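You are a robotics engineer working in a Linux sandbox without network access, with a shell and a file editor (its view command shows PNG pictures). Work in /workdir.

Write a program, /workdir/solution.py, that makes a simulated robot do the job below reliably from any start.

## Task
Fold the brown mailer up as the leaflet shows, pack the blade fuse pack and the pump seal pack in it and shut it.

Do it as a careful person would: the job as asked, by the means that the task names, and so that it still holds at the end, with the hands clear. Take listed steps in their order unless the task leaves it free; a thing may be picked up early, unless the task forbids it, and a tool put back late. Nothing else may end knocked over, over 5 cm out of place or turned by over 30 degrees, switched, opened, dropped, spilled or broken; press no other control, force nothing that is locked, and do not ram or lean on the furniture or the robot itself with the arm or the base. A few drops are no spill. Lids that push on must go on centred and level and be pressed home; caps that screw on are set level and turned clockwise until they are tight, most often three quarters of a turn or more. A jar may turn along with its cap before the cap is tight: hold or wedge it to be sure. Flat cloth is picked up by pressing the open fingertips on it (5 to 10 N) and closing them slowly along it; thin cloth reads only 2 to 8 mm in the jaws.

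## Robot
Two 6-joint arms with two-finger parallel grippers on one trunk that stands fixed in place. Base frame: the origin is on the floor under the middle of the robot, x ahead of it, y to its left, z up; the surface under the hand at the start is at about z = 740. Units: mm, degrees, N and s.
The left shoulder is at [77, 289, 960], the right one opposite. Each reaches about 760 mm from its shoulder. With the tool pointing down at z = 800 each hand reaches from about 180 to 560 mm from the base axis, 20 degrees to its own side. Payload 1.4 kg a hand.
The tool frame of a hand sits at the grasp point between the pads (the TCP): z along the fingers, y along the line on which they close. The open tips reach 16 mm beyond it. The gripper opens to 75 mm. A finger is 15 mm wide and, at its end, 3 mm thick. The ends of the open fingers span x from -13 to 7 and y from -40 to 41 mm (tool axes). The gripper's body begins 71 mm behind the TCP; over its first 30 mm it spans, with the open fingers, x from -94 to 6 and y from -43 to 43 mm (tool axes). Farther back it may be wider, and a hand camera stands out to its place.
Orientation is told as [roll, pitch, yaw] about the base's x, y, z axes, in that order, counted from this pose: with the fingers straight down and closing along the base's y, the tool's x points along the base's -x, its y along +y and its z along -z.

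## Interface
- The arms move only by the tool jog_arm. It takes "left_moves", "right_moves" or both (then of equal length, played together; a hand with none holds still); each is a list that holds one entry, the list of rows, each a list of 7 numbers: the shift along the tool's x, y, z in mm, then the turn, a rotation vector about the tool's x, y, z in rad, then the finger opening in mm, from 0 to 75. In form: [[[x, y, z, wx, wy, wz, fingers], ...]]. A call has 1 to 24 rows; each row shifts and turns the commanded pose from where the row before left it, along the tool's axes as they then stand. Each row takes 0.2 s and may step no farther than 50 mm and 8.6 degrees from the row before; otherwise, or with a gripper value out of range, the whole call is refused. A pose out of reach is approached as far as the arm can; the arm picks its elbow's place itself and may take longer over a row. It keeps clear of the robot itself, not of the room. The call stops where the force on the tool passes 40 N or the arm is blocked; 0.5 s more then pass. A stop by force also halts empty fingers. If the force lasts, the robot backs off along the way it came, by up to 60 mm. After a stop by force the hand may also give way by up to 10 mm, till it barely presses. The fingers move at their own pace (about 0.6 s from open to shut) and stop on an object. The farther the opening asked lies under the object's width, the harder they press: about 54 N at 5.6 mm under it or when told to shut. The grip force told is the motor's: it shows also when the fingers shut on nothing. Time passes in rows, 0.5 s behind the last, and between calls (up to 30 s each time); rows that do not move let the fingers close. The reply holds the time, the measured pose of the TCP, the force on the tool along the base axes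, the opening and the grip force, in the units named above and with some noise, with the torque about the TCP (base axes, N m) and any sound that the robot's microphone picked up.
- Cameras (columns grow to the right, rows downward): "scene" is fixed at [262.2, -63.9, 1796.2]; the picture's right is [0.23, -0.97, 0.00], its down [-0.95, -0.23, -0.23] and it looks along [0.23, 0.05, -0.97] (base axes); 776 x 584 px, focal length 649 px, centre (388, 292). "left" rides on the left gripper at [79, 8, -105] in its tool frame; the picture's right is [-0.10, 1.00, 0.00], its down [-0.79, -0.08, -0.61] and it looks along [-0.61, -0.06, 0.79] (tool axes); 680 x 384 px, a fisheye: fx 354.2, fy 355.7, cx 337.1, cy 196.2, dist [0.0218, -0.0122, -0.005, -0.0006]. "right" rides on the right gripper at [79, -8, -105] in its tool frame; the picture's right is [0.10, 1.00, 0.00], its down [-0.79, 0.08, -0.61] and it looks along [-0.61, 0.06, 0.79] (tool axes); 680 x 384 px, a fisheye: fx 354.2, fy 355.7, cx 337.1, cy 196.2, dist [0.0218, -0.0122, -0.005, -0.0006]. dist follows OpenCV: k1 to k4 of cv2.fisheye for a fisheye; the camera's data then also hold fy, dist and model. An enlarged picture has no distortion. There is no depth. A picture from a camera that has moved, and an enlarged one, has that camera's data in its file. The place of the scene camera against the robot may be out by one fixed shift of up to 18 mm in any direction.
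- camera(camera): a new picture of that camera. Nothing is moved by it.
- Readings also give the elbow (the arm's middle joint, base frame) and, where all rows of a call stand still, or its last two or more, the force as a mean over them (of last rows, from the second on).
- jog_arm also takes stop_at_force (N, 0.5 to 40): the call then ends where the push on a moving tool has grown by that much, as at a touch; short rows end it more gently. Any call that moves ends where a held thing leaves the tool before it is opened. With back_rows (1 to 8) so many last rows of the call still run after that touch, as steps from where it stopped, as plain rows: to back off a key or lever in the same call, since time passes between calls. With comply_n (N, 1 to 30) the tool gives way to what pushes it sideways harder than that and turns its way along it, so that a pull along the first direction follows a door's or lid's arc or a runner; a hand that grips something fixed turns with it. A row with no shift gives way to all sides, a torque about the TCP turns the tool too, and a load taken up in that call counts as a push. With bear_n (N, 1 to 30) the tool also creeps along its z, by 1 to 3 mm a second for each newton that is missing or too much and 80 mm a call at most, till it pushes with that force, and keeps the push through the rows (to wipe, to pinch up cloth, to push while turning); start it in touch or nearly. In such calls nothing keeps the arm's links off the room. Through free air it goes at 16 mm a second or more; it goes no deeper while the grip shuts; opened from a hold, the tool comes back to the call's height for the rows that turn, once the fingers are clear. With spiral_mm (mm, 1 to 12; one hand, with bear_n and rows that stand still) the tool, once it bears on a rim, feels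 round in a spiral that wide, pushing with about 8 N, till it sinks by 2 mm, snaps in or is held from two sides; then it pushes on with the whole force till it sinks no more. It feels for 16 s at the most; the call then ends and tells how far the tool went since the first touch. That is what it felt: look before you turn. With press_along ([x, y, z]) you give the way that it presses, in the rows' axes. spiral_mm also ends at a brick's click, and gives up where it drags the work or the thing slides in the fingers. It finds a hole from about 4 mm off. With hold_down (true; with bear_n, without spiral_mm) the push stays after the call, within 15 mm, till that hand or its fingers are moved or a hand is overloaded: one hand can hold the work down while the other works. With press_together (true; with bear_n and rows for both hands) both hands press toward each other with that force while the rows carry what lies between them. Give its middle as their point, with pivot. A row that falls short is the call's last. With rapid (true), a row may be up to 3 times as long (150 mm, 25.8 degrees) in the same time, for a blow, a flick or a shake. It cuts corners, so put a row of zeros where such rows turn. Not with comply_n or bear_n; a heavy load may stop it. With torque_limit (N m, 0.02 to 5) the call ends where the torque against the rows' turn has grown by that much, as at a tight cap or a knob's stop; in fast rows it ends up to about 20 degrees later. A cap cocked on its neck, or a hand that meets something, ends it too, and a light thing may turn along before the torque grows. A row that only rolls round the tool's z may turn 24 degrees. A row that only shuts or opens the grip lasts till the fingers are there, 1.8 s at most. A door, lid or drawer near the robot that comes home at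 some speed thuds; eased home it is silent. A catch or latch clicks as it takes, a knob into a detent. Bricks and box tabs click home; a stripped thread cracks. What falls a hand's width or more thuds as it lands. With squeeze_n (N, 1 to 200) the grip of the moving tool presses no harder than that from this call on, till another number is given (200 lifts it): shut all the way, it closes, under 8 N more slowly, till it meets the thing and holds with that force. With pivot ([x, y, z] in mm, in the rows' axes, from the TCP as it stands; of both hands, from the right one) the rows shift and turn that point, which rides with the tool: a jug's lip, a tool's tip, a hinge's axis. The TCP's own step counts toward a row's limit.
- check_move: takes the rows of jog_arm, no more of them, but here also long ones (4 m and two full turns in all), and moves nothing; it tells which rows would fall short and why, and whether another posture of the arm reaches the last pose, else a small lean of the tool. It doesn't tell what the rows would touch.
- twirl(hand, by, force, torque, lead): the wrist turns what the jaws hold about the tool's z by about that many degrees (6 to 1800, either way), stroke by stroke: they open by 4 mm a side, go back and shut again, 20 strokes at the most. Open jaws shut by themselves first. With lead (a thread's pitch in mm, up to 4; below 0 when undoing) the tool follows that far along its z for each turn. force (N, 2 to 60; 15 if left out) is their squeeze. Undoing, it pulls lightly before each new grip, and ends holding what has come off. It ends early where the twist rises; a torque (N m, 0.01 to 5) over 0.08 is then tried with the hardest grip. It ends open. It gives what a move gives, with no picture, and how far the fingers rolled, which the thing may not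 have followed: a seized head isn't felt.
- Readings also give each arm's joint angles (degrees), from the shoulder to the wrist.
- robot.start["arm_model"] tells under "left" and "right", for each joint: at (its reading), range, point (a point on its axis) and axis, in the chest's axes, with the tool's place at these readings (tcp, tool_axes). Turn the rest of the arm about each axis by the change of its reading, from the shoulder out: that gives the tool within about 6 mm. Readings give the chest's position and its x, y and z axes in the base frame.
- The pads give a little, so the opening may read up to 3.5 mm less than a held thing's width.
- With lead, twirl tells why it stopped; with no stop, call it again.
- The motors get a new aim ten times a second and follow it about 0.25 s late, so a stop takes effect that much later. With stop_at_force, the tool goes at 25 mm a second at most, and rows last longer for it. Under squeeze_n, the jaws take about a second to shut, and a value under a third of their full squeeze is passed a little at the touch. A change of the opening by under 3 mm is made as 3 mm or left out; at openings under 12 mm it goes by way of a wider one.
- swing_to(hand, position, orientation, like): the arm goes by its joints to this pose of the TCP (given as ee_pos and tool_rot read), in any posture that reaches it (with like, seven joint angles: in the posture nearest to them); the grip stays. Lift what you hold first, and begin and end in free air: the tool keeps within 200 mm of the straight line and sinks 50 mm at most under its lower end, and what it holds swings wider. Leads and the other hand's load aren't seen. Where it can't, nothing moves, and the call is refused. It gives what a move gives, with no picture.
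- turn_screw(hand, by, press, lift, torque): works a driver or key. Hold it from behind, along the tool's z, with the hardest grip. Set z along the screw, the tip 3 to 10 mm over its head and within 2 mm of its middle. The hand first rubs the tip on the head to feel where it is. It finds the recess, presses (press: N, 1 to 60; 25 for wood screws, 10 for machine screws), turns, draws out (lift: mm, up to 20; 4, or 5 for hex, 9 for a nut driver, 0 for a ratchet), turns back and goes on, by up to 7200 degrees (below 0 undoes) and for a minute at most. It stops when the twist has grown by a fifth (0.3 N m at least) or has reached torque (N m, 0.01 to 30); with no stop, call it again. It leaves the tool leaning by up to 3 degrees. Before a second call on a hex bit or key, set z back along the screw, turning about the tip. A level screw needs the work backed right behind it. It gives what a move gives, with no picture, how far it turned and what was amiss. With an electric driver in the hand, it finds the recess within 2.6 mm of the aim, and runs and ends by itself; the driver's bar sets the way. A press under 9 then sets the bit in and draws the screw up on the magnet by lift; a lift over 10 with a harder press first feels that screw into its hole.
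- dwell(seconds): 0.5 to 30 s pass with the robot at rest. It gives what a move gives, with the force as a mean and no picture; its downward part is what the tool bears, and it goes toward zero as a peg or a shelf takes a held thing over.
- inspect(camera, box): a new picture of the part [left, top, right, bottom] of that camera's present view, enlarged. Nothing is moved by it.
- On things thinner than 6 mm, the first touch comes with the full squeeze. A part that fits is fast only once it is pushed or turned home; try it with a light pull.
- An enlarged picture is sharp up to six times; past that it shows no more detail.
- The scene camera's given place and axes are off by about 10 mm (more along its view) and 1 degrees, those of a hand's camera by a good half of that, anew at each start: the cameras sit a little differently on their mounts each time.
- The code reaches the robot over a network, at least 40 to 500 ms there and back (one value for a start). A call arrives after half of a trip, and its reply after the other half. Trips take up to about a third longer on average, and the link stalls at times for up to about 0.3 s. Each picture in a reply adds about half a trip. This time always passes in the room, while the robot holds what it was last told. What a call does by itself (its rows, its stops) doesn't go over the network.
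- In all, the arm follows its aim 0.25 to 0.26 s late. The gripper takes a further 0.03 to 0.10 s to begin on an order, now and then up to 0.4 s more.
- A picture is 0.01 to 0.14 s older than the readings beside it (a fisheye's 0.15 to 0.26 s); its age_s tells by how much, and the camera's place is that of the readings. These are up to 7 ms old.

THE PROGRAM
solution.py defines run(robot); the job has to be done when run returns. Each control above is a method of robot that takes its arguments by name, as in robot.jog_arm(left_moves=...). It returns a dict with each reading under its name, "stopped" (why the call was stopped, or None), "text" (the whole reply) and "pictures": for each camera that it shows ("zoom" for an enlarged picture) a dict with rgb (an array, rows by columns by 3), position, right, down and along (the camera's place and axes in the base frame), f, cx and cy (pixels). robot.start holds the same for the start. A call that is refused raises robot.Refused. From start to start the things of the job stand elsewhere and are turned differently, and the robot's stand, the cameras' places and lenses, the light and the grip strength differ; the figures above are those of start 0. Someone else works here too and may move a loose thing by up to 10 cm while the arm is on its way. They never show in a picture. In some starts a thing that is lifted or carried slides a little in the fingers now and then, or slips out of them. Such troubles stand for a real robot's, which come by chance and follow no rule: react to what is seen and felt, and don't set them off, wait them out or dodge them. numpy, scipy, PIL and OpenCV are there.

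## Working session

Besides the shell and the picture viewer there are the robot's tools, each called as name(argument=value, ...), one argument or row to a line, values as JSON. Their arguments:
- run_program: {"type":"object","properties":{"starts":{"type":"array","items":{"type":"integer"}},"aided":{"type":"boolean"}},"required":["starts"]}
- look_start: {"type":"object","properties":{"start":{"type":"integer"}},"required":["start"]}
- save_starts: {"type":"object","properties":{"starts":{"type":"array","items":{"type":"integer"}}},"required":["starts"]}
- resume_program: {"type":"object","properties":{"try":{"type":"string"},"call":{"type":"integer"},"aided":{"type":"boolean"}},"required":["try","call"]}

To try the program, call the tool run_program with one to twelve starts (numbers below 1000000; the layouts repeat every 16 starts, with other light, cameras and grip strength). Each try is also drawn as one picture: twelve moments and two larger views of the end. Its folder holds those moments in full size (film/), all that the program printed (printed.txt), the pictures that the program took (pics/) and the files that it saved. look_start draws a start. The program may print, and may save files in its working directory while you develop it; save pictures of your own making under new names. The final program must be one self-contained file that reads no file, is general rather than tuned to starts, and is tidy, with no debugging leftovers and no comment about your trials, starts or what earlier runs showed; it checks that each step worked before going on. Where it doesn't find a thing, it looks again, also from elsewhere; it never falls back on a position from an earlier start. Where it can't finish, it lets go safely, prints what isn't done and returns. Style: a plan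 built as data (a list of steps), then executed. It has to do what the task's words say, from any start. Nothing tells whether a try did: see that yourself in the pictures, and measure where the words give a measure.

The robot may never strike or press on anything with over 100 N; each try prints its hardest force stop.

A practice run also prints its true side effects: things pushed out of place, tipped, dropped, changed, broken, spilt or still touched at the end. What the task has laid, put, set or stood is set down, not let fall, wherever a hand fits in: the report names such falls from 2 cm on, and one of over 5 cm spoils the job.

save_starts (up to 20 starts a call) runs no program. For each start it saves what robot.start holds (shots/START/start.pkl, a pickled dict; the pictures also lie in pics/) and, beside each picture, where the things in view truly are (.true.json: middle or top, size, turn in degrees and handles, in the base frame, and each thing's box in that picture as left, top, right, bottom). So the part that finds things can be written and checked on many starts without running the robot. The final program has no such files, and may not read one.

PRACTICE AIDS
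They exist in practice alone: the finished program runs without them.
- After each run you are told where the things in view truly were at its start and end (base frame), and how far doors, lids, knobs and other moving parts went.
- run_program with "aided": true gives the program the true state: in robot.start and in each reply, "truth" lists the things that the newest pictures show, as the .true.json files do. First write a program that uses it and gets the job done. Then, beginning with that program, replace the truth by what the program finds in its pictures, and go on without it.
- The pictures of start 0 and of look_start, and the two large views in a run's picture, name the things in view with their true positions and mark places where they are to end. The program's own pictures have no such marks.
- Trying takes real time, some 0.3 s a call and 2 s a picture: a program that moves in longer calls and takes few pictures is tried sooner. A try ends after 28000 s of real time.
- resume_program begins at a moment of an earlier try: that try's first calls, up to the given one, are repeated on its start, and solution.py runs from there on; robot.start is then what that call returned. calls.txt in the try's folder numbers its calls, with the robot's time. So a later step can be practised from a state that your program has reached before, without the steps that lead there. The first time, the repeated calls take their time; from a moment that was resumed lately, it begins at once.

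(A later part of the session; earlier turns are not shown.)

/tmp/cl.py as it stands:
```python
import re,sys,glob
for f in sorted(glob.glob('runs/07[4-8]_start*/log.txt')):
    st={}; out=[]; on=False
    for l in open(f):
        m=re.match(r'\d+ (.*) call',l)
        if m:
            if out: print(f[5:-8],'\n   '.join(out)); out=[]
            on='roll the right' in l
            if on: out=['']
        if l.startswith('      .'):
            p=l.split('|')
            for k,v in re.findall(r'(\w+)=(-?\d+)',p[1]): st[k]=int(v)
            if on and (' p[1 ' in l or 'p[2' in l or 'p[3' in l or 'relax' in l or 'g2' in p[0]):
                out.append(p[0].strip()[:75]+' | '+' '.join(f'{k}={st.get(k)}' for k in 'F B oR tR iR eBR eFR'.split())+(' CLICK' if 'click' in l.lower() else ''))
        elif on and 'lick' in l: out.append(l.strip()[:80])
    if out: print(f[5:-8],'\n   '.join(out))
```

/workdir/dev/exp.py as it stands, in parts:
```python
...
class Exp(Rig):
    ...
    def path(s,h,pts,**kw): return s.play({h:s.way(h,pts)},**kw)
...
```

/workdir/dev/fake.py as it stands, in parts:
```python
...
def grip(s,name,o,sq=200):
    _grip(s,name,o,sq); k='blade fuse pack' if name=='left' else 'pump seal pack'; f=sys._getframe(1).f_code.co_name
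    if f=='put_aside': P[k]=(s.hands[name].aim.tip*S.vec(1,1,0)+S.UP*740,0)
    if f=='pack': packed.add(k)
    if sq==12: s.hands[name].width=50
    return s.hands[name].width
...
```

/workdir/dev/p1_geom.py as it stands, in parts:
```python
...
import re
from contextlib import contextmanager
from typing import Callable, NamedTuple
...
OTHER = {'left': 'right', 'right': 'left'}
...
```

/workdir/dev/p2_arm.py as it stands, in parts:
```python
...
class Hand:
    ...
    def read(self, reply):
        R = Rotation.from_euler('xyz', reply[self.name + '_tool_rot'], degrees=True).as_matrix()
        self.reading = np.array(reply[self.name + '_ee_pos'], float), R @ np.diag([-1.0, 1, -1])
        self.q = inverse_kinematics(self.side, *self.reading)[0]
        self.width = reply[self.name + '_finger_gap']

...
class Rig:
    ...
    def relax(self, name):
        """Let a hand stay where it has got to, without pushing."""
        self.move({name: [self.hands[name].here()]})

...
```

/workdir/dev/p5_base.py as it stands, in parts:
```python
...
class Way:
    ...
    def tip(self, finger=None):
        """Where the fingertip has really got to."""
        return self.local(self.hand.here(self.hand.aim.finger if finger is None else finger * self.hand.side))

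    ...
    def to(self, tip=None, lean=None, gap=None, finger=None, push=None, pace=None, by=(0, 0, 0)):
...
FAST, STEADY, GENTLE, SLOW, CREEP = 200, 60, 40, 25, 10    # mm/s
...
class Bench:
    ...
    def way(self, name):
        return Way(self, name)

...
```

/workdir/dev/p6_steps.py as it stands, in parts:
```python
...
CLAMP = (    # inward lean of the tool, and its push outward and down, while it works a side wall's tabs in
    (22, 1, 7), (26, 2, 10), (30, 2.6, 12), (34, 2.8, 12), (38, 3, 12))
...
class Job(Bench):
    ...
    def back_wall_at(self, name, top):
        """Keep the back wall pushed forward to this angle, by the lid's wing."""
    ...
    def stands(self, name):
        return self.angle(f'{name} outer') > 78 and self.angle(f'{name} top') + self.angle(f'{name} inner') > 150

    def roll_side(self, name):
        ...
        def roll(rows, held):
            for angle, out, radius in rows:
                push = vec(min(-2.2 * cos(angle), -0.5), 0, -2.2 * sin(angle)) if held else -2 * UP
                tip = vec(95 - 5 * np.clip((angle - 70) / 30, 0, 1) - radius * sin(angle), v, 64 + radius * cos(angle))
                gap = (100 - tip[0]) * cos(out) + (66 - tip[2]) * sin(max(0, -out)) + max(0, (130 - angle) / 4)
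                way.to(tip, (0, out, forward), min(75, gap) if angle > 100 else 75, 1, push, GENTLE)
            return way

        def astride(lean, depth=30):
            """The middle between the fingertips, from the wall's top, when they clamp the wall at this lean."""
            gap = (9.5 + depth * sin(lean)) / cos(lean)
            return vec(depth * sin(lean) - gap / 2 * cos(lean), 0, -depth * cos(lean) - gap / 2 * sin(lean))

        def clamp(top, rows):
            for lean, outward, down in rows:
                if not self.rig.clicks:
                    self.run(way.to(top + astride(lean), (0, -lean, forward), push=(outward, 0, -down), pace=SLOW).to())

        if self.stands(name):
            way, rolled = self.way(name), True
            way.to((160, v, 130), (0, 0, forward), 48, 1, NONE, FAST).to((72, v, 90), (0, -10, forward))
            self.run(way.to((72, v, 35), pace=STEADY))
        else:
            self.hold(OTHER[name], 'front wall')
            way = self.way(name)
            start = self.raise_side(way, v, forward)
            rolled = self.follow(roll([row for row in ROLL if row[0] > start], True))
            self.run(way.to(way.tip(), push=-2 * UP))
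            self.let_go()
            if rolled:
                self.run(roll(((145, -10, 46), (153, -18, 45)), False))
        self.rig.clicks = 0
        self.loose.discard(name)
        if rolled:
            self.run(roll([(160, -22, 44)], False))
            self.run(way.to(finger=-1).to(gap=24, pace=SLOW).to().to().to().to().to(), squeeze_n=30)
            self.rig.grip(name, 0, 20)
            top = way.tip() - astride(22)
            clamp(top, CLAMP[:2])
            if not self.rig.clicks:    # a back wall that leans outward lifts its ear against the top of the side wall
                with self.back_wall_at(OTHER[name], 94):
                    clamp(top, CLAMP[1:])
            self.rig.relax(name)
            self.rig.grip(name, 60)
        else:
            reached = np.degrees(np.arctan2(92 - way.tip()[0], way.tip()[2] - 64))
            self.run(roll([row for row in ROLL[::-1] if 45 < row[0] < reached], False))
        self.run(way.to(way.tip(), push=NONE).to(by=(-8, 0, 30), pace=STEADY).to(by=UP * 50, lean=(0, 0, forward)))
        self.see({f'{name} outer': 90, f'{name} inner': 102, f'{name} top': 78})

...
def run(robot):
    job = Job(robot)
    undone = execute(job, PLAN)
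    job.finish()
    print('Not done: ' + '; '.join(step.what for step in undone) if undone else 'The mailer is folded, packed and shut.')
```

```bash
cd /workdir; cat dev/p3_mailer.py; cat dev/p2_arm.py | sed -n 150,311p
```

```text
# ---------------------------------------------------------------- the mailer

CARD = 2.7
ENTRY = 62    # the lid's angle from which on the tuck flap is behind the front wall


def mirrored(outline):
    return [(-u, v) for u, v in outline[::-1]]


def symmetric(half):
    return half + mirrored(half)


def lay_out_panels():
    """name: (parent, a point on the crease, the crease's axis, the outline when flat)."""
    ear = [(95, 59.6), (143.5, 59.6), (147.6, 63.8), (147.6, 101.3), (122.8, 115.5), (95, 117.4)]
    panels = {
        'floor': (None, None, None, symmetric([(98.3, -56.5), (98.3, 56.5)])),
        'front': ('floor', (0, -56.5), (-1, 0), symmetric(
            [(0, -108.7), (5.7, -110.2), (9.5, -114.2), (11.5, -119.5), (95.8, -119.5), (95.8, -56.5)])[:-1]),
        'back': ('floor', (0, 56.5), (1, 0), symmetric([(95.8, 56.5), (95.8, 120)])),
        'lid': ('back', (0, 119.6), (1, 0), symmetric([(87.8, 119.6), (87.8, 229.2)])),
        'tuck': ('lid', (0, 229.2), (1, 0), symmetric(
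            [(82.2, 229.2), (82.2, 263.6), (80.8, 270.5), (75.5, 278.4), (68.5, 282.9), (61.5, 284.4)])),
    }
    flaps = (
        ('front ear', 'front', 95, [(u, -v) for u, v in ear[::-1]]),
        ('back ear', 'back', 95, ear),
        ('wing', 'lid', 86.8, [(86.8, 121.8), (96.2, 123), (104, 126.2), (113.2, 132.5), (123, 142.2), (132.4, 154.2),
                               (140.8, 168), (140.8, 202.8), (86.8, 222.4)]),
        ('outer', 'floor', 98.3, [(98.3, -56.7), (104.5, -58.2), (162.3, -58.2), (162.3, 58.2), (104.5, 58.2),
                                  (98.3, 56.7)]),
        ('top', 'outer', 161.3, [(161.3, -54), (168.1, -54), (168.1, 54), (161.3, 54)]),
        ('inner', 'top', 168.1, [(168.1, -53.8), (229.7, -50.8), (229.7, -41), (232.6, -38.4), (232.6, -20.8),
                                 (229.7, -18), (229.7, 18), (232.6, 20.8), (232.6, 38.4), (229.7, 41), (229.7, 50.8),
                                 (168.1, 53.8)]),
    )
    for name, side in SIDE.items():
        for flap, parent, crease, outline in flaps:
            panels[f'{name} {flap}'] = (parent if parent in panels else f'{name} {parent}', (crease * side, 0),
                                        (0, -side), outline if side > 0 else mirrored(outline))
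    return panels


PANELS = lay_out_panels()
LARGE = 'front', 'back', 'lid', 'tuck', 'left outer', 'right outer'


def panel_frames(angles):
    """For each panel the turn and shift that take it from the flat blank to where these crease angles put it."""
    frames = {'floor': (np.eye(3), np.zeros(3))}
    for name, (parent, point, axis, _) in PANELS.items():
        if parent:
            R, t = frames[parent]
            fold, crease = rot(np.radians(angles.get(name, 0)) * vec(*axis, 0)), vec(*point, CARD / 2)
            frames[name] = R @ fold, t + R @ (crease - fold @ crease)
    return frames


# ---------------------------------------------------------------- cameras

def camera_pose(picture):
    return np.array(picture['position'], float), np.c_[picture['right'], picture['down'], picture['along']]


def project(picture, points):
    """Pixels of points given in the camera's frame."""
    x, y, z = np.moveaxis(points, -1, 0)
    if picture.get('model') == 'fisheye':
        radius = np.hypot(x, y) + 1e-9
        angle = np.arctan2(radius, z)
        scale = angle * np.polyval([*picture['dist'][::-1], 1], np.minimum(angle, 1.3) ** 2) / radius
    else:
        scale = 1 / np.maximum(z, 1e-3)
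    return np.stack([picture['cx'] + picture['f'] * x * scale,
                     picture['cy'] + picture.get('fy', picture['f']) * y * scale], -1)
        return self.offset + self.sag * (weight_torques(self.side, q) - load) - self.slack * heading

    def joints(self):
        return self.q + self.flex(self.q, self.heading, levers(self.side, self.q, self.aim.point) @ self.aim.push)

    def pose(self):
        return forward_kinematics(self.side, self.joints())[:2]

    def here(self, finger=0):
        p, R = self.pose()
        return Aim(p + R @ vec(1, 0, 16), R, self.opening).by_finger(finger)

    def camera(self):
        p, R = self.pose()
        return p + R @ self.lens[0], R @ self.lens[1]

    def balls(self, whole=True):
        """Rows of centre and radius of balls that cover the gripper; if whole, also its camera and the arm."""
        parts = [(x, y, -80, 34) for x in (-70, -20) for y in (-45, 0, 45)]
        for z, thick, back in ((11, 3, -9), (0, 5, -20), (-13, 9, -32), (-28, 16, -46), (-46, 26, -80)):
            parts += [(x, side * (self.width + thick) / 2, z, thick / 2 + 8) for side in (-1, 1)
                      for x in np.linspace(2, back + 4, 4)]
        if whole:
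            parts += [(87, 0, -115, 30), (55, 0, -120, 18), (25, 0, -120, 18), (-44, 0, -125, 48), (0, 0, -190, 55)]
        parts, (p, R) = np.array(parts, float), self.pose()
        parts[:, :3] = p + parts[:, :3] @ R.T
        return np.r_[parts, arm_balls(*forward_kinematics(self.side, self.joints())[3][1:5])] if whole else parts

    def eased(self, aim):
        """The aim, leaned about its fingertip as little as keeps the joints' commands off their limits."""
        def leaned(turn):
            return Aim(aim.tip, rot(turn) @ aim.R, aim.gap, aim.finger, aim.push, aim.pace)

        def excess(trial):
            q, margin = inverse_kinematics(self.side, trial.tcp, trial.R)
            q = q - self.offset + levers(self.side, q, trial.point) @ trial.push / STIFFNESS
            return 2.5 - min(margin, (q - LIMITS[:, 0]).min(), (LIMITS[:, 1] - q).min())

        for _ in range(4):
            over = excess(aim)
            if over < 0.1:
                break
            slope = np.array([over - excess(leaned(0.01 * axis)) for axis in np.eye(3)]) / 0.01 + 1e-6
            aim = leaned(unit(slope) * min(0.1, over / np.linalg.norm(slope)))
        return aim

    def commands(self, aims):
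        """For each aim the pose to command: ahead of it by the joints' friction and by their give under its push."""
        before = inverse_kinematics(self.side, self.aim.tcp, self.aim.R)[0]
        load = levers(self.side, before, self.aim.point) @ self.aim.push
        heading, opening = self.heading, self.opening
        for k, aim in enumerate(map(self.eased, aims)):
            q = inverse_kinematics(self.side, aim.tcp, aim.R)[0]
            torque = levers(self.side, q, aim.point) @ aim.push
            travel = q - (before if k else self.joints())
            heading = np.where(np.abs(torque - load) > 0.03, np.sign(torque - load), heading)
            heading = np.where(np.abs(travel) > (0.015 if k else 0.12), np.sign(travel), heading)
            before, load = q, torque
            q = q - self.flex(q, heading, torque) + DROOP + FRICTION * heading + torque / STIFFNESS
            final = aims[-1].gap
            if abs(aim.gap - opening) >= 3 and (aim.gap == final or abs(aim.gap - final) >= 3):
                opening = float(aim.gap)
            yield forward_kinematics(self.side, q)[:2], aim, heading, opening


def jog_rows(start, goal, opening, count):
    (p0, R0), (p1, R1) = start, goal
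    shift, turn = R0.T @ (p1 - p0) / count, rotvec(R0.T @ R1) / count
    return [[*map(float, rot(-k * turn) @ shift), *map(float, turn), opening] for k in range(count)]


def jog_count(start, goal):
    (p0, R0), (p1, R1) = start, goal
    return int(np.ceil(max(np.linalg.norm(p1 - p0) / 48, np.linalg.norm(rotvec(R0.T @ R1)) / 0.145, 1)))


class Rig:
    """Both arms and the cameras."""

    def __init__(self, robot):
        self.robot = robot
        self.hands = {name: Hand(name, robot.start) for name in SIDE}
        self.clicks = 0

    def take(self, reply):
        for hand in self.hands.values():
            hand.read(reply)
        self.clicks += reply['text'].count('click')
        return reply

    def move(self, paths, carrying=False, **options):
        """Lead each hand through its list of aims, both in step. False if the robot stopped on the way."""
        aims = {name: [self.hands[name].aim] for name in paths}
        for k in range(max(map(len, paths.values()))):
            goals = {name: path[min(k, len(path) - 1)] for name, path in paths.items()}
            rows = max(aims[name][-1].rows_to(goal) for name, goal in goals.items())
            for name, goal in goals.items():
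                aims[name] += aims[name][-1].toward(goal, rows)
        steps = list(zip(*[self.hands[name].commands(aims[name][1:]) for name in paths]))
        hands = [self.hands[name] for name in paths]
        while steps:
            rows, sent = {hand.name: [] for hand in hands}, []
            while steps:
                count = max(jog_count(hand.command, step[0]) for hand, step in zip(hands, steps[0]))
                if len(sent) + count > 24:
                    break
                sent += [steps[0]] * count
                for hand, step in zip(hands, steps.pop(0)):
                    rows[hand.name] += jog_rows(hand.command, step[0], step[3], count)
                    hand.command, hand.aim, hand.heading, hand.opening = step
            reply = self.jog(rows, **options)
            slipped = re.search(r'row (\d+).*held thing left', reply['text'])
            if slipped and not carrying:
                steps = sent[int(slipped.group(1)) - 1:] + steps
            elif reply['stopped'] or 'out of reach' in reply['text']:
                return False
        return True

    def jog(self, rows, **options):
        reply = self.take(self.robot.jog_arm(**{name + '_moves': [part] for name, part in rows.items()}, **options))
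        for hand in self.hands.values():
            if reply['stopped'] or 'out of reach' in reply['text'] and hand.name in rows:
                self.restart(hand, reply, resume=hand.name not in rows)
        return reply

    def restart(self, hand, reply, resume):
        """Make the commanded pose known again, after a move that did not run as commanded; resume: push on as before."""
        hand.command = hand.reading
        try:
            self.take(self.robot.swing_to(hand=hand.name, position=reply[hand.name + '_ee_pos'],
                                          orientation=reply[hand.name + '_tool_rot'],
                                          like=reply[hand.name + '_joint angles']))
        except self.robot.Refused:
            pass
        aim, hand.aim = hand.aim, hand.here()
        if resume and aim.push.any():
            self.move({hand.name: [aim]})

    def grip(self, name, opening, squeeze=200):
        """Move the fingers alone; the width at which they come to rest."""
        hand = self.hands[name]
        hand.aim = hand.aim.by_finger(0)
        hand.opening = hand.aim.gap = float(opening)
        for _ in range(3):
            before = hand.width
            self.jog({name: [[0.0] * 6 + [hand.opening]] * 2}, squeeze_n=squeeze)
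            if abs(hand.width - before) < 1 or abs(hand.width - opening) < 3.5:
                break
        return hand.width

    def relax(self, name):
        """Let a hand stay where it has got to, without pushing."""
        self.move({name: [self.hands[name].here()]})

    def wait(self, seconds):
        self.take(self.robot.dwell(seconds=seconds))

    def picture(self, camera, box=None):
        if box:
            return self.robot.inspect(camera=camera, box=box)['pictures']['zoom']
        return self.robot.camera(camera=camera)['pictures'][camera]
```

```bash
cd /workdir; sed -i "s/'roll the right' in l/'roll the left' in l/; s/F B oR tR iR eBR eFR/F B oL tL iL eBL eFL/" /tmp/cl.py; python3 /tmp/cl.py | grep -A7 '^077' | cut -c1-150 | head -90; grep -h '^   #' runs/077_start{3,6,9,10,14,15}/log.txt | grep -o ' B=[0-9()]*' | tr '\n' ' '; sed -n 1,60p dev/dbg.py | cut -c1-200
```

```text
077_start10 
   .431 roll_side l[103 -24 35] e[-8 0 -2] p[-0 0 -2] g24 | F=90 B=88 oL=90 tL=70 iL=103 eBL=92 eFL=92
   .434 roll_side l[89 -22 30] e[-4 1 -1] p[1 -0 -7] g20 | F=90 B=88 oL=90 tL=70 iL=109 eBL=90 eFL=90
   .435 roll_side l[87 -22 30] e[-7 0 -1] p[2 -0 -10] g22 | F=90 B=88 oL=90 tL=79 iL=101 eBL=90 eFL=90
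   >>#436 heard: click, click
   .436 roll_side l[88 -23 29] e[-7 0 -2] p[2.6 -0 -12 ] g25 | F=90 B=88 oL=90 tL=79 iL=101 eBL=90 eFL=90
   .437 relax | F=90 B=88 oL=90 tL=79 iL=101 eBL=90 eFL=90
077_start14 
   .424 roll_side l[101 -27 34] e[-11 -2 -3] p[-0 0 -2] g25 | F=89 B=87 oL=90 tL=70 iL=104 eBL=90 eFL=90
   .427 roll_side l[85 -24 30] e[-6 1 -1] p[1 -0 -7] g20 | F=89 B=87 oL=90 tL=72 iL=108 eBL=90 eFL=90
   >>#428 heard: click, click
   .428 roll_side l[83 -25 30] e[-9 -0 -1] p[2 -0 -10] g23 | F=89 B=87 oL=90 tL=80 iL=100 eBL=90 eFL=90
   .429 relax | F=89 B=87 oL=90 tL=80 iL=100 eBL=90 eFL=90
077_start15 
   .438 roll_side l[102 -25 34] e[-9 0 -3] p[-0 0 -2] g24 | F=90 B=88 oL=90 tL=69 iL=108 eBL=90 eFL=90
   .441 roll_side l[86 -22 30] e[-6 1 -1] p[1 0 -7] g20 | F=90 B=88 oL=90 tL=73 iL=108 eBL=90 eFL=90
   >>#442 heard: click, click
   .442 roll_side l[84 -23 29] e[-9 0 -1] p[2  0 -10] g23 | F=90 B=88 oL=90 tL=80 iL=101 eBL=90 eFL=90
   .443 relax | F=90 B=88 oL=90 tL=80 iL=101 eBL=90 eFL=90
077_start2 
   .417 roll_side l[103 -23 36] e[-9 2 -2] p[-0 0 -2] g24 | F=90 B=88 oL=90 tL=70 iL=104 eBL=90 eFL=90
   .420 roll_side l[89 -20 32] e[-4 2 -1] p[1 0 -7] g20 | F=90 B=88 oL=90 tL=70 iL=109 eBL=90 eFL=90
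   >>#421 heard: click, click
   .421 roll_side l[89 -21 31] e[-5 1 -1] p[2  0 -10] g22 | F=90 B=88 oL=90 tL=80 iL=101 eBL=90 eFL=90
   .422 relax | F=90 B=88 oL=90 tL=80 iL=101 eBL=90 eFL=90
077_start3 
   .429 roll_side l[104 -24 34] e[-8 0 -3] p[-0 0 -2] g24 | F=90 B=88 oL=90 tL=69 iL=106 eBL=90 eFL=90
   .432 roll_side l[89 -21 30] e[-4 1 -0] p[1 0 -7] g21 | F=90 B=88 oL=90 tL=73 iL=106 eBL=90 eFL=90
   .433 roll_side l[87 -21 30] e[-8 2 -0] p[2  0 -10] g22 | F=90 B=88 oL=90 tL=79 iL=101 eBL=90 eFL=90
   >>#434 heard: click, click
   .434 roll_side l[87 -21 30] e[-8 2 0] p[2.6 -0 -12 ] g26 | F=90 B=88 oL=90 tL=79 iL=101 eBL=90 eFL=90
   .435 relax | F=90 B=88 oL=90 tL=79 iL=101 eBL=90 eFL=90
077_start5 
   .430 roll_side l[102 -26 34] e[-9 -1 -3] p[-0 0 -2] g24 | F=89 B=88 oL=90 tL=69 iL=106 eBL=91 eFL=90
   .433 roll_side l[90 -24 30] e[-2 0 -0] p[1 -0 -7] g21 | F=89 B=88 oL=90 tL=73 iL=106 eBL=91 eFL=90
   >>#434 heard: click, click
   .434 roll_side l[91 -24 30] e[-2 -0 0] p[2 -0 -10] g23 | F=89 B=88 oL=90 tL=80 iL=101 eBL=91 eFL=90
   .435 relax | F=89 B=88 oL=90 tL=80 iL=101 eBL=91 eFL=90
077_start6 
   .423 roll_side l[103 -24 34] e[-8 1 -3] p[-0 0 -2] g24 | F=90 B=88 oL=90 tL=69 iL=106 eBL=93 eFL=91
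   .426 roll_side l[89 -20 30] e[-4 2 -0] p[1 -0 -7] g20 | F=90 B=88 oL=90 tL=71 iL=109 eBL=90 eFL=91
   >>#427 heard: click, click
   .427 roll_side l[89 -21 30] e[-5 2 0] p[2 -0 -10] g23 | F=90 B=88 oL=90 tL=80 iL=101 eBL=90 eFL=91
   .428 relax | F=90 B=88 oL=90 tL=80 iL=101 eBL=90 eFL=91
077_start9 
   .456 roll_side l[102 -24 34] e[-9 1 -3] p[-0 0 -2] g25 | F=91 B=88 oL=90 tL=70 iL=104 eBL=92 eFL=92
   .459 roll_side l[88 -21 30] e[-4 1 -0] p[1 -0 -7] g20 | F=91 B=88 oL=90 tL=72 iL=108 eBL=90 eFL=90
   .460 roll_side l[88 -21 29] e[-5 1 -1] p[2 -0 -10] g23 | F=91 B=88 oL=90 tL=79 iL=102 eBL=90 eFL=90
   >>#461 heard: click, click
   .461 roll_side l[89 -21 29] e[-4 0 -0] p[2.6 -0 -12 ] g26 | F=91 B=88 oL=90 tL=79 iL=102 eBL=90 eFL=90
   .462 relax | F=91 B=88 oL=90 tL=79 iL=102 eBL=90 eFL=90
 B=45  B=83  B=73  B=81  B=72  B=81  B=87  B=47  B=83  B=72  B=82  B=68  B=83  B=87  B=46  B=84  B=71  B=83  B=70  B=81  B=86  B=47  B=84  B=73  B=81  B=70  B=82  B=86  B=47  B=83  B=73  B=81  B=71  B=81  B=86  B=46  B=83  B=71  B=81  B=71  B=82  B=87 

# ======================= development only
import pickle, base64, sys
np.set_printoptions(precision=1, suppress=True, linewidth=200)
TN = {'front wall': 'front', 'back wall': 'back', 'tuck flap': 'tuck', 'lid': 'lid'}
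for _n in SIDE:
    TN.update({f'{_n} front ear': f'{_n} front ear', f'{_n} back ear': f'{_n} back ear', f'{_n} outer wall': f'{_n} outer',
               f'{_n} wall top': f'{_n} top', f'{_n} inner wall': f'{_n} inner', f'{_n} lid wing': f'{_n} wing'})
def short(n): return {'front': 'F', 'back': 'B', 'lid': 'lid', 'tuck': 'tk'}.get(n) or (('e' + n.split()[1][0].upper()) if 'ear' in n else n.split()[1][0]) + n[0].upper()
class Spy:
    def __init__(s, robot, n=0):
        s._r, s.n, s.start, s.Refused, s.T, s.ang, s.seen = robot, n, robot.start, robot.Refused, {}, {}, []
        s.upd(robot.start)
    def upd(s, r):
        s.time = r.get('time', getattr(s, 'time', 0))
        if r.get('truth') is not None:
            s.seen = []
            for t in r['truth']:
                s.T[t['name']] = t
                if 'now' in t and t['name'][13:] in TN: s.ang[TN[t['name'][13:]]] = t['now']; s.seen.append(TN[t['name'][13:]])
    def __getattr__(s, k):
        f = getattr(s._r, k)
        def g(**a):
            r = f(**a); s.n += 1; s.upd(r)
            if k != 'camera' and k != 'inspect' and not globals().get('FAKE'):
                for l in r['text'].split('\n'):
                    if l and not l.startswith(('time', 'left_', 'right_', 'chest', 'left joints', 'right joints', 'stops so far')): log(f'  >>#{s.n} ' + l[:170], not re.search('held thing|click', l))
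            return r
        return g
def gripper_cloud(gap):
    P = []; L = []
    for z in (16, 12, 8, 4, 0, -5, -10, -15, -21, -28, -35, -42, -50, -56):
        t = np.interp(-z, [-16, 0, 15, 28, 42, 56], [2, 5, 9, 16, 26, 26]); x0 = np.interp(-z, [-16, 25, 40, 50], [-5, -43, -62, -94])
        for x in np.linspace(x0, 6.5, int((6.5 - x0) / 7) + 2):
            for s in (-1, 1):
                for y in (0, t): P.append([x, s * (gap / 2 + y), z]); L.append('tip' if z > -1 else 'finger')
    def box(x0, x1, y0, y1, z0, z1, name):
        for x in np.linspace(x0, x1, int((x1 - x0) / 11) + 2):
            for y in np.linspace(y0, y1, int((y1 - y0) / 11) + 2):
                for z in np.linspace(z0, z1, int((z1 - z0) / 11) + 2):
                    if x in (x0, x1) or y in (y0, y1) or z in (z0, z1): P.append([x, y, z]); L.append(name)
    box(-94, 6, -43, 43, -85, -56, 'body'); box(77, 97, -12, 12, -125, -98, 'cam'); box(-15, 77, -5, 5, -127, -117, 'stalk')
    for z in np.linspace(-200, -85, 10):
        for a in np.arange(0, 360, 24): P.append([-44 + 31 * cos(a), 31 * sin(a), z]); L.append('wrist')
    return np.array(P), np.array(L)
_CL = {}
def cloud(aim):
    g = int(round(aim.gap / 3) * 3)
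    if g not in _CL: _CL[g] = gripper_cloud(g)
    return aim.tcp + _CL[g][0] @ aim.R.T, _CL[g][1]
ARMS = 42; _JOB = []
def check_aims(rig, paths):
    from scipy.spatial import cKDTree
    worst = {}
    def note(k, v, txt):
        if k not in worst or v < worst[k][0]: worst[k] = (v, txt)
    def cmd(n, a):
        q = inverse_kinematics(SIDE[n], a.tcp, a.R)[0]; p, R = forward_kinematics(SIDE[n], q + levers(SIDE[n], q, a.point) @ a.push / STIFFNESS)[:2]
        return Aim(p + R @ vec(1, 0, 16), R, a.gap)
```

```bash
cd /workdir; grep -n 'import' dev/p1_geom.py; cat dev/ed.py; python3 - <<'E'
import sys; sys.path.insert(0,'dev')
p='dev/p6_steps.py'; s=open(p).read()
a=s.index("        def clamp(top, rows):"); b=s.index("        if self.stands(name):\n            way, rolled")
s=s[:a]+s[b:]
a=s.index("            self.run(roll([(160, -22, 44)], False))"); b=s.index("            self.rig.relax(name)\n            self.rig.grip(name, 60)")
s=s[:a]+'''            # Till one side is locked the back wall leans outward, and that lifts its ear against the side wall's top.
            with nullcontext() if self.locked else self.back_wall_at(OTHER[name], 96):
                self.run(roll([(160, -22, 44)], False))
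                self.run(way.to(finger=-1).to(gap=24, pace=SLOW).to().to().to().to().to(), squeeze_n=30)
                self.rig.grip(name, 0, 20)
            top = way.tip() - astride(22)
            for lean, outward, down in CLAMP:
                if not self.rig.clicks:
                    self.run(way.to(top + astride(lean), (0, -lean, forward), push=(outward, 0, -down), pace=SLOW).to())
'''+s[b:]
open(p,'w').write(s)
p='dev/p1_geom.py'; s=open(p).read()
s=s.replace('import contextmanager','import contextmanager, nullcontext'); open(p,'w').write(s)
E
cat dev/mk.sh; dev/mk.sh 21 0 runs/077_start4/ck_19.pkl; python3 dev/fake.py 4 2>&1 | grep -v 'body vs' | tail -20 | cut -c1-200
```

```text
6:import itertools
7:import re
8:from contextlib import contextmanager
9:from typing import Callable, NamedTuple
11:import cv2
12:import numpy as np
13:from scipy.optimize import least_squares
14:from scipy.spatial.transform import Rotation
def sub(p,a,b):
    p='/workdir/dev/'+p; s=open(p).read(); assert s.count(a)==1,(p,a,s.count(a)); open(p,'w').write(s.replace(a,b))
def between(p,a,b,new):
    p='/workdir/dev/'+p; s=open(p).read(); assert s.count(a)==1,(p,a,s.count(a)); i=s.index(a); j=s.index(b,i); open(p,'w').write(s[:i]+new+s[j:])
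#!/bin/bash
# mk.sh LAST LOUD [checkpoint.pkl [FIRST]]   (development build)
cd /workdir; cat dev/p[0-9]*_*.py dev/dbg.py > solution.py; echo "LAST=$1; LOUD=$2; FIRST=${4:-0}" >> solution.py
if [ -n "$3" ]; then echo "STATE='$(base64 -w0 $3)'" >> solution.py; python3 -c "import pickle;print('call',pickle.load(open('$3','rb'))['n'])"; else echo "STATE=None" >> solution.py; fi
python3 -m py_compile solution.py
call 327
steps 19 20  t=63
```

resume_program(
  try="077_start4",
  call=327,
  aided=true,
)

```text
start 4: the program ran to its end; ended at 942 s after 93 calls; force stops 0; side effects: spares box front is still touched; spares box right side is still touched; spares box right inner is still touched; picture: runs/079_start4/film.png
truly, at the start (base frame, mm): brown mailer middle [360.0, -90.0, 741.0], turned -75.0 degrees; blade fuse pack middle [350.0, 284.0, 749.0], turned -24.0 degrees; brown mailer inside top [363.0, -89.0, 743.0], turned -75.0 degrees; pump seal pack middle [403.0, -410.0, 749.0], turned -88.0 degrees; brown mailer left inner wall middle [308.0, 103.0, 741.0], turned to 0.0 degrees (shut 90.0, open 0.0); brown mailer left wall top middle [317.0, 69.0, 741.0], turned to 0.0 degrees (shut 90.0, open 0.0); brown mailer left outer wall middle [326.0, 36.0, 741.0], turned to -0.0 degrees (shut 90.0, open 0.0); brown mailer left back ear middle [412.0, 48.0, 741.0], turned to 0.0 degrees (shut 90.0, open 0.0); brown mailer left front ear middle [245.0, 4.0, 741.0], turned to -0.0 degrees (shut 90.0, open 0.0); brown mailer right front ear middle [307.0, -228.0, 741.0], turned to -0.0 degrees (shut 90.0, open 0.0); brown mailer left lid wing middle [500.0, 62.0, 741.0], turned to 0.0 degrees (shut 90.0, open 0.0); brown mailer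 front wall middle [275.0, -112.0, 741.0], turned to 0.0 degrees (shut 90.0, open 0.0); brown mailer back wall middle [445.0, -67.0, 741.0], turned to -0.0 degrees (shut 90.0, open 0.0); brown mailer right outer wall middle [393.0, -215.0, 741.0], turned to -0.0 degrees (shut 90.0, open 0.0); brown mailer right wall top middle [402.0, -249.0, 741.0], turned to 0.0 degrees (shut 90.0, open 0.0); brown mailer right inner wall middle [411.0, -282.0, 741.0], turned to 0.0 degrees (shut 90.0, open 0.0)
truly, at the end (base frame, mm): brown mailer middle [287.0, -159.0, 838.0], turned -27.0 degrees; blade fuse pack middle [473.0, 381.0, 749.0], turned 0.0 degrees; brown mailer inside top [287.0, -156.0, 840.0], turned -27.0 degrees; brown mailer right inner wall middle [338.0, -214.0, 928.0], turned to 94.2 degrees (shut 90.0, open 0.0); brown mailer right front ear middle [341.0, -237.0, 889.0], turned to 84.3 degrees (shut 90.0, open 0.0); brown mailer right wall top middle [366.0, -226.0, 936.0], turned to 23.3 degrees (shut 90.0, open 0.0); brown mailer right outer wall middle [367.0, -213.0, 904.0], turned to 59.3 degrees (shut 90.0, open 0.0); brown mailer right back ear middle [360.0, -176.0, 915.0], turned to 84.3 degrees (shut 90.0, open 0.0); brown mailer right lid wing middle [336.0, -175.0, 1003.0], turned to 1.3 degrees (shut 90.0, open 0.0); brown mailer front wall middle [255.0, -218.0, 841.0], turned to 84.9 degrees (shut 90.0, open 0.0); brown mailer back wall middle [287.0, -113.0, 887.0], turned to 84.9 degrees (shut 90.0, open 0.0); brown mailer lid middle [246.0, -128.0, 961.0], turned to 4.4 degrees (shut 90.0, open 0.0); brown mailer tuck flap middle [205.0, -145.0, 1031.0], turned to -0.1 degrees (shut 90.0, open 0.0); brown mailer left front ear middle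 [183.0, -156.0, 816.0], turned to 89.4 degrees (shut 90.0, open 0.0); brown mailer left back ear middle [204.0, -96.0, 843.0], turned to 94.9 degrees (shut 90.0, open 0.0); brown mailer left lid wing middle [154.0, -82.0, 919.0], turned to 1.4 degrees (shut 90.0, open 0.0)
truly, parts that move: brown mailer left inner wall turns from 90 (shut) to 0 (open) degrees: 0 at the start, 0 to 0.9 on the way, 0.9 at the end; brown mailer left wall top turns from 90 (shut) to 0 (open) degrees: 0 at the start, -0.2 to 0 on the way, -0.1 at the end; brown mailer left outer wall turns from 90 (shut) to 0 (open) degrees: -0 at the start, -0 to 0.3 on the way, 0.1 at the end; brown mailer left back ear turns from 90 (shut) to 0 (open) degrees: 0 at the start, 0 to 95.5 on the way, 94.9 at the end; brown mailer left front ear turns from 90 (shut) to 0 (open) degrees: -0 at the start, -0 to 89.9 on the way, 89.4 at the end; brown mailer right front ear turns from 90 (shut) to 0 (open) degrees: -0 at the start, -0 to 91.1 on the way, 84.3 at the end; brown mailer left lid wing turns from 90 (shut) to 0 (open) degrees: 0 at the start, 0 to 2 on the way, 1.4 at the end; brown mailer front wall turns from 90 (shut) to 0 (open) degrees: 0 at the start, 0 to 90.4 on the way, 84.9 at the end
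   #410 BAD 361,-10,-86 d44,159,-22 tilt13 q45/286 v3 B=79(84) eBR=94(87) oR=50(74) tR=48(25) iR=63(94)
   #415 BAD 361,-10,-86 d-55,200,-45 tilt20 q39/519 v5 B=79(85) eBR=94(87) oR=50(73) tR=48(24) iR=63(94)
   #420 BAD 361,-10,-86 d74,149,-59 tilt33 q74/655 v7 B=79(85) eFR=90(84) eBR=94(84) oR=50(59) tR=48(23) iR=63(94)
Stopped: the mailer does not look as it should.
FAILED 19 roll the right side wall in call 420 | ['eBR=94(86)', 'B=79(84) eBR=94(87) oR=50(74) tR=48(25) iR=63(94)', 'B=79(85) eBR=94(87) oR=50(73) tR=48(24) iR=63(94)', 'B=79(85) eFR=90(84) eBR=94(84) oR=50(59) tR=48(23) iR=63(94)']
steps 19 19  t=930
```

```bash
cd /workdir; cut -c1-230 runs/079_start4/log.txt | sed -n 14,150p
```

```text
      .341 roll_side r[55 -20 31] e[-0 0 -0] p[0 0 -2] g44 |  | 370 -4 -88
      .342 let_go l[57 -58 48] e[3 1 -0] p[-0 0 0] g3 | B=80 eBR=91 | 369 -1 -88
      .344 let_go l[172 -60 134] e[2 10 4] p[-0 0 0] g36 | F=85 oR=88 | 369 -1 -88
      .345 roll_side r[63 -24 20] e[-7 -2 -4] p[0 0 -2] g44 | iR=85 | 367 -1 -89
      .346 back_wall_at l[105 121 120] e[-1 -1 4] p[-0 0 0] g0 | iR=87 | 366 -5 -89
      .347 back_wall_at l[106 103 129] e[-0 -1 2] p[-0 -0.1 0 ] g0 |  | 366 -5 -89
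      .348 back_wall_at l[106 86 134] e[-0 -1 -0] p[0 -0.2 -0.1] g0 |  | 365 -5 -89
      .349 back_wall_at l[106 67 135] e[0 -1 -1] p[0 -0.4 -0.2] g0 | wL=2 | 362 -5 -87 tilt1
      .350 back_wall_at l[106 48 134] e[-0 -2 -1] p[0 -0.5 -0.2] g0 | B=88 oR=90 | 358 -4 -86
      .351 roll_side r[75 -27 19] e[-0 -5 -3] p[0 0 -2] g38 | tR=72 iR=93 | 358 -3 -85
      .352 roll_side r[110 -28 33] e[-1 -3 -4] p[0 0 -2] g24 | tR=68 iR=112 | 358 -2 -85
      .355 back_wall_at l[202 47 155] e[1 1 4] p[-0 0 0] g0 | tR=64 iR=116 | 359 -2 -85 tilt1
      .356 roll_side r[97 -29 29] e[-1 -3 -2] p[1 0 -7] g22 |  | 360 0 -86
      .357 roll_side r[94 -31 28] e[-5 -4 -2] p[2  0 -10] g24 |  | 361 2 -88
      .358 roll_side r[93 -31 28] e[-7 -4 -2] p[2.6  0 -12 ] g27 | tR=66 iR=114 | 362 4 -89
      .359 roll_side r[94 -31 27] e[-7 -5 -2] p[2.8  0 -12 ] g30 |  | 362 4 -89
      .360 roll_side r[95 -31 27] e[-6 -4 -1] p[3 -0 -12] g34 | tR=68 | 362 4 -89
      .361 relax | tR=65 | 363 5 -89 tilt2
      .363 roll_side r[87 -29 117] e[4 1 1] p[0 0 0] g60 | eFR=88 B=82 oR=52 tR=41 iR=69 eBR=86 | 363 -10 -87
      .364 see l[230 -24 239] e[-1 -2 6] p[-0 0 0] g0 r[230 -47 235] e[2 -1 2] p[0 0 0] g60 |  | 363 -10 -87
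   #367 363,-10,-87 d-0,-0,0 q537/567 v3 L48 F=85 B=82 lid=5 eFL=88 eBL=96 eFR=90 eBR=94(86) oR=50 tR=49(41) iR=64(69)
19 roll the right side wall in call 367 t=808
      .368 hold l[53 -59 47] e[1 -2 -2] p[-0 0 0] g36 |  | 363 -10 -87
      .370 hold l[52 -63 46] e[0 -5 -1] p[-0  0 -19] g3 | F=90 B=80 | 363 -10 -87
   #372 361,-10,-86 d-2,0,1 q324/328 v2 eBR=94(86)
      .373 raise_side r[141 -28 32] e[-0 -6 -3] p[0 0 0] g75 |  | 363 -10 -87
      .374 raise_side r[131 -18 47] e[-4 4 5] p[-1.1 -0  1 ] g75 | oR=56 | 363 -10 -87
      .375 raise_side r[125 -18 50] e[-2 4 3] p[-1 -0.4 0.3] g75 | oR=62 | 363 -10 -87
      .376 raise_side r[117 -25 50] e[-2 -3 -0] p[-0.9 -0.7 -0.3] g75 | oR=69 | 363 -10 -87
      .377 raise_side r[108 -26 53] e[-2 -4 0] p[-0.7 -0.4 -0.5] g75 | oR=79 | 363 -10 -87
      .378 raise_side r[100 -25 52] e[-1 -3 -2] p[-0.6 -0.1 -0.8] g75 | eFR=90 oR=88 eBR=90 | 363 -10 -87
      .379 raise_side r[101 -25 51] e[-0 -3 -3] p[-0.6 -0.1 -0.8] g60 | oR=86 | 363 -10 -87
      .380 roll_side r[41 -25 49] e[-1 -3 -2] p[-0.5 0 -2.1] g63 | tR=36 iR=82 eBR=99 | 363 -10 -87
      .381 roll_side r[48 -25 37] e[-0 -3 -3] p[-0.4 0.3 -1.7] g54 | tR=44 iR=88 eBR=88 | 363 -10 -87
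      .382 roll_side r[57 -22 29] e[0 0 -2] p[-0.3 0.5 -1.1] g43 | tR=53 iR=90 | 363 -10 -87
      .383 roll_side r[57 -22 28] e[0 -0 -1] p[0 0 -2] g43 |  | 363 -10 -87
      .384 let_go l[53 -58 47] e[1 3 1] p[-0 0 0] g3 |  | 362 -9 -87
      .386 let_go l[170 -61 135] e[-0 9 5] p[-0 0 0] g36 | F=85 | 362 -9 -87
      .387 roll_side r[65 -25 18] e[-5 -3 -6] p[0 0 -2] g43 | oR=89 tR=58 iR=101 | 360 -7 -88
      .388 back_wall_at l[106 119 120] e[-0 1 2] p[-0 0 0] g0 |  | 360 -9 -88
      .389 back_wall_at l[106 100 129] e[-0 -0 0] p[0 -0.1 0 ] g0 |  | 360 -9 -88
      .390 back_wall_at l[106 85 134] e[-0 0 -0] p[0 -0.3 0 ] g0 |  | 360 -9 -88
      .391 back_wall_at l[106 65 136] e[0 -2 -0] p[0.1 -0.5 0 ] g0 | B=86 | 359 -9 -88
      .392 back_wall_at l[108 49 135] e[2 -0 -0] p[0 -0.5 -0 ] g0 | B=89 | 354 -7 -85
      .393 roll_side r[74 -27 18] e[-1 -5 -5] p[0 0 -2] g38 | tR=61 iR=107 | 353 -6 -84
      .394 roll_side r[108 -28 32] e[-4 -3 -6] p[0 0 -2] g24 | tR=64 iR=116 | 354 -6 -84
      .397 back_wall_at l[203 47 155] e[2 1 5] p[-0 0 0] g0 | tR=60 iR=119 | 355 -4 -85 tilt1
      .398 roll_side r[87 -28 26] e[-7 -1 -4] p[1 -0 -7] g21 |  | 359 3 -88
      .399 roll_side r[86 -30 25] e[-9 -3 -4] p[2 -0 -10] g24 |  | 360 5 -89
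      .400 roll_side r[85 -30 25] e[-11 -3 -4] p[2.6 -0 -12 ] g26 | tR=62 | 361 6 -90
      .401 roll_side r[86 -30 24] e[-11 -3 -4] p[2.8  0 -12 ] g31 | iR=117 | 361 6 -90
      .402 roll_side r[85 -30 24] e[-12 -3 -3] p[3  0 -12] g34 | tR=64 | 363 7 -91
      .403 relax |  | 366 13 -92 tilt1
      .405 roll_side r[75 -26 107] e[6 -1 0] p[0 0 0] g61 | eFR=88 B=84 oR=76 tR=26 iR=94 | 355 -16 -85 tilt12
      .406 see l[231 -21 239] e[-1 -2 6] p[-0 0 0] g0 r[230 -51 235] e[2 -3 2] p[0 0 0] g61 | oR=75 eBR=87 | 316 -168 -64 tilt12
   #410 BAD 361,-10,-86 d44,159,-22 tilt13 q45/286 v3 B=79(84) eBR=94(87) oR=50(74) tR=48(25) iR=63(94)
      .411 see l[245 108 213] e[1 -2 -2] p[-0 0 0] g0 r[257 77 209] e[1 -2 -6] p[0 0 0] g61 |  | 415 -208 -41 tilt19
   #415 BAD 361,-10,-86 d-55,200,-45 tilt20 q39/519 v5 B=79(85) eBR=94(87) oR=50(73) tR=48(24) iR=63(94)
      .416 see l[218 -17 169] e[2 -0 4] p[-0 0 0] g0 r[217 -42 162] e[4 1 -3] p[0 0 0] g61 | eFR=84 oR=60 tR=23 | 288 -159 -27 tilt33
   #420 BAD 361,-10,-86 d74,149,-59 tilt33 q74/655 v7 B=79(85) eFR=90(84) eBR=94(84) oR=50(59) tR=48(23) iR=63(94)
FAILED 19 roll the right side wall in call 420 | ['eBR=94(86)', 'B=79(84) eBR=94(87) oR=50(74) tR=48(25) iR=63(94)', 'B=79(85) eBR=94(87) oR=50(73) tR=48(24) iR=63(94)', 'B=79(85) eFR=90(84) eBR=94(84) oR=50(59) tR=48(23) iR=63(94
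```

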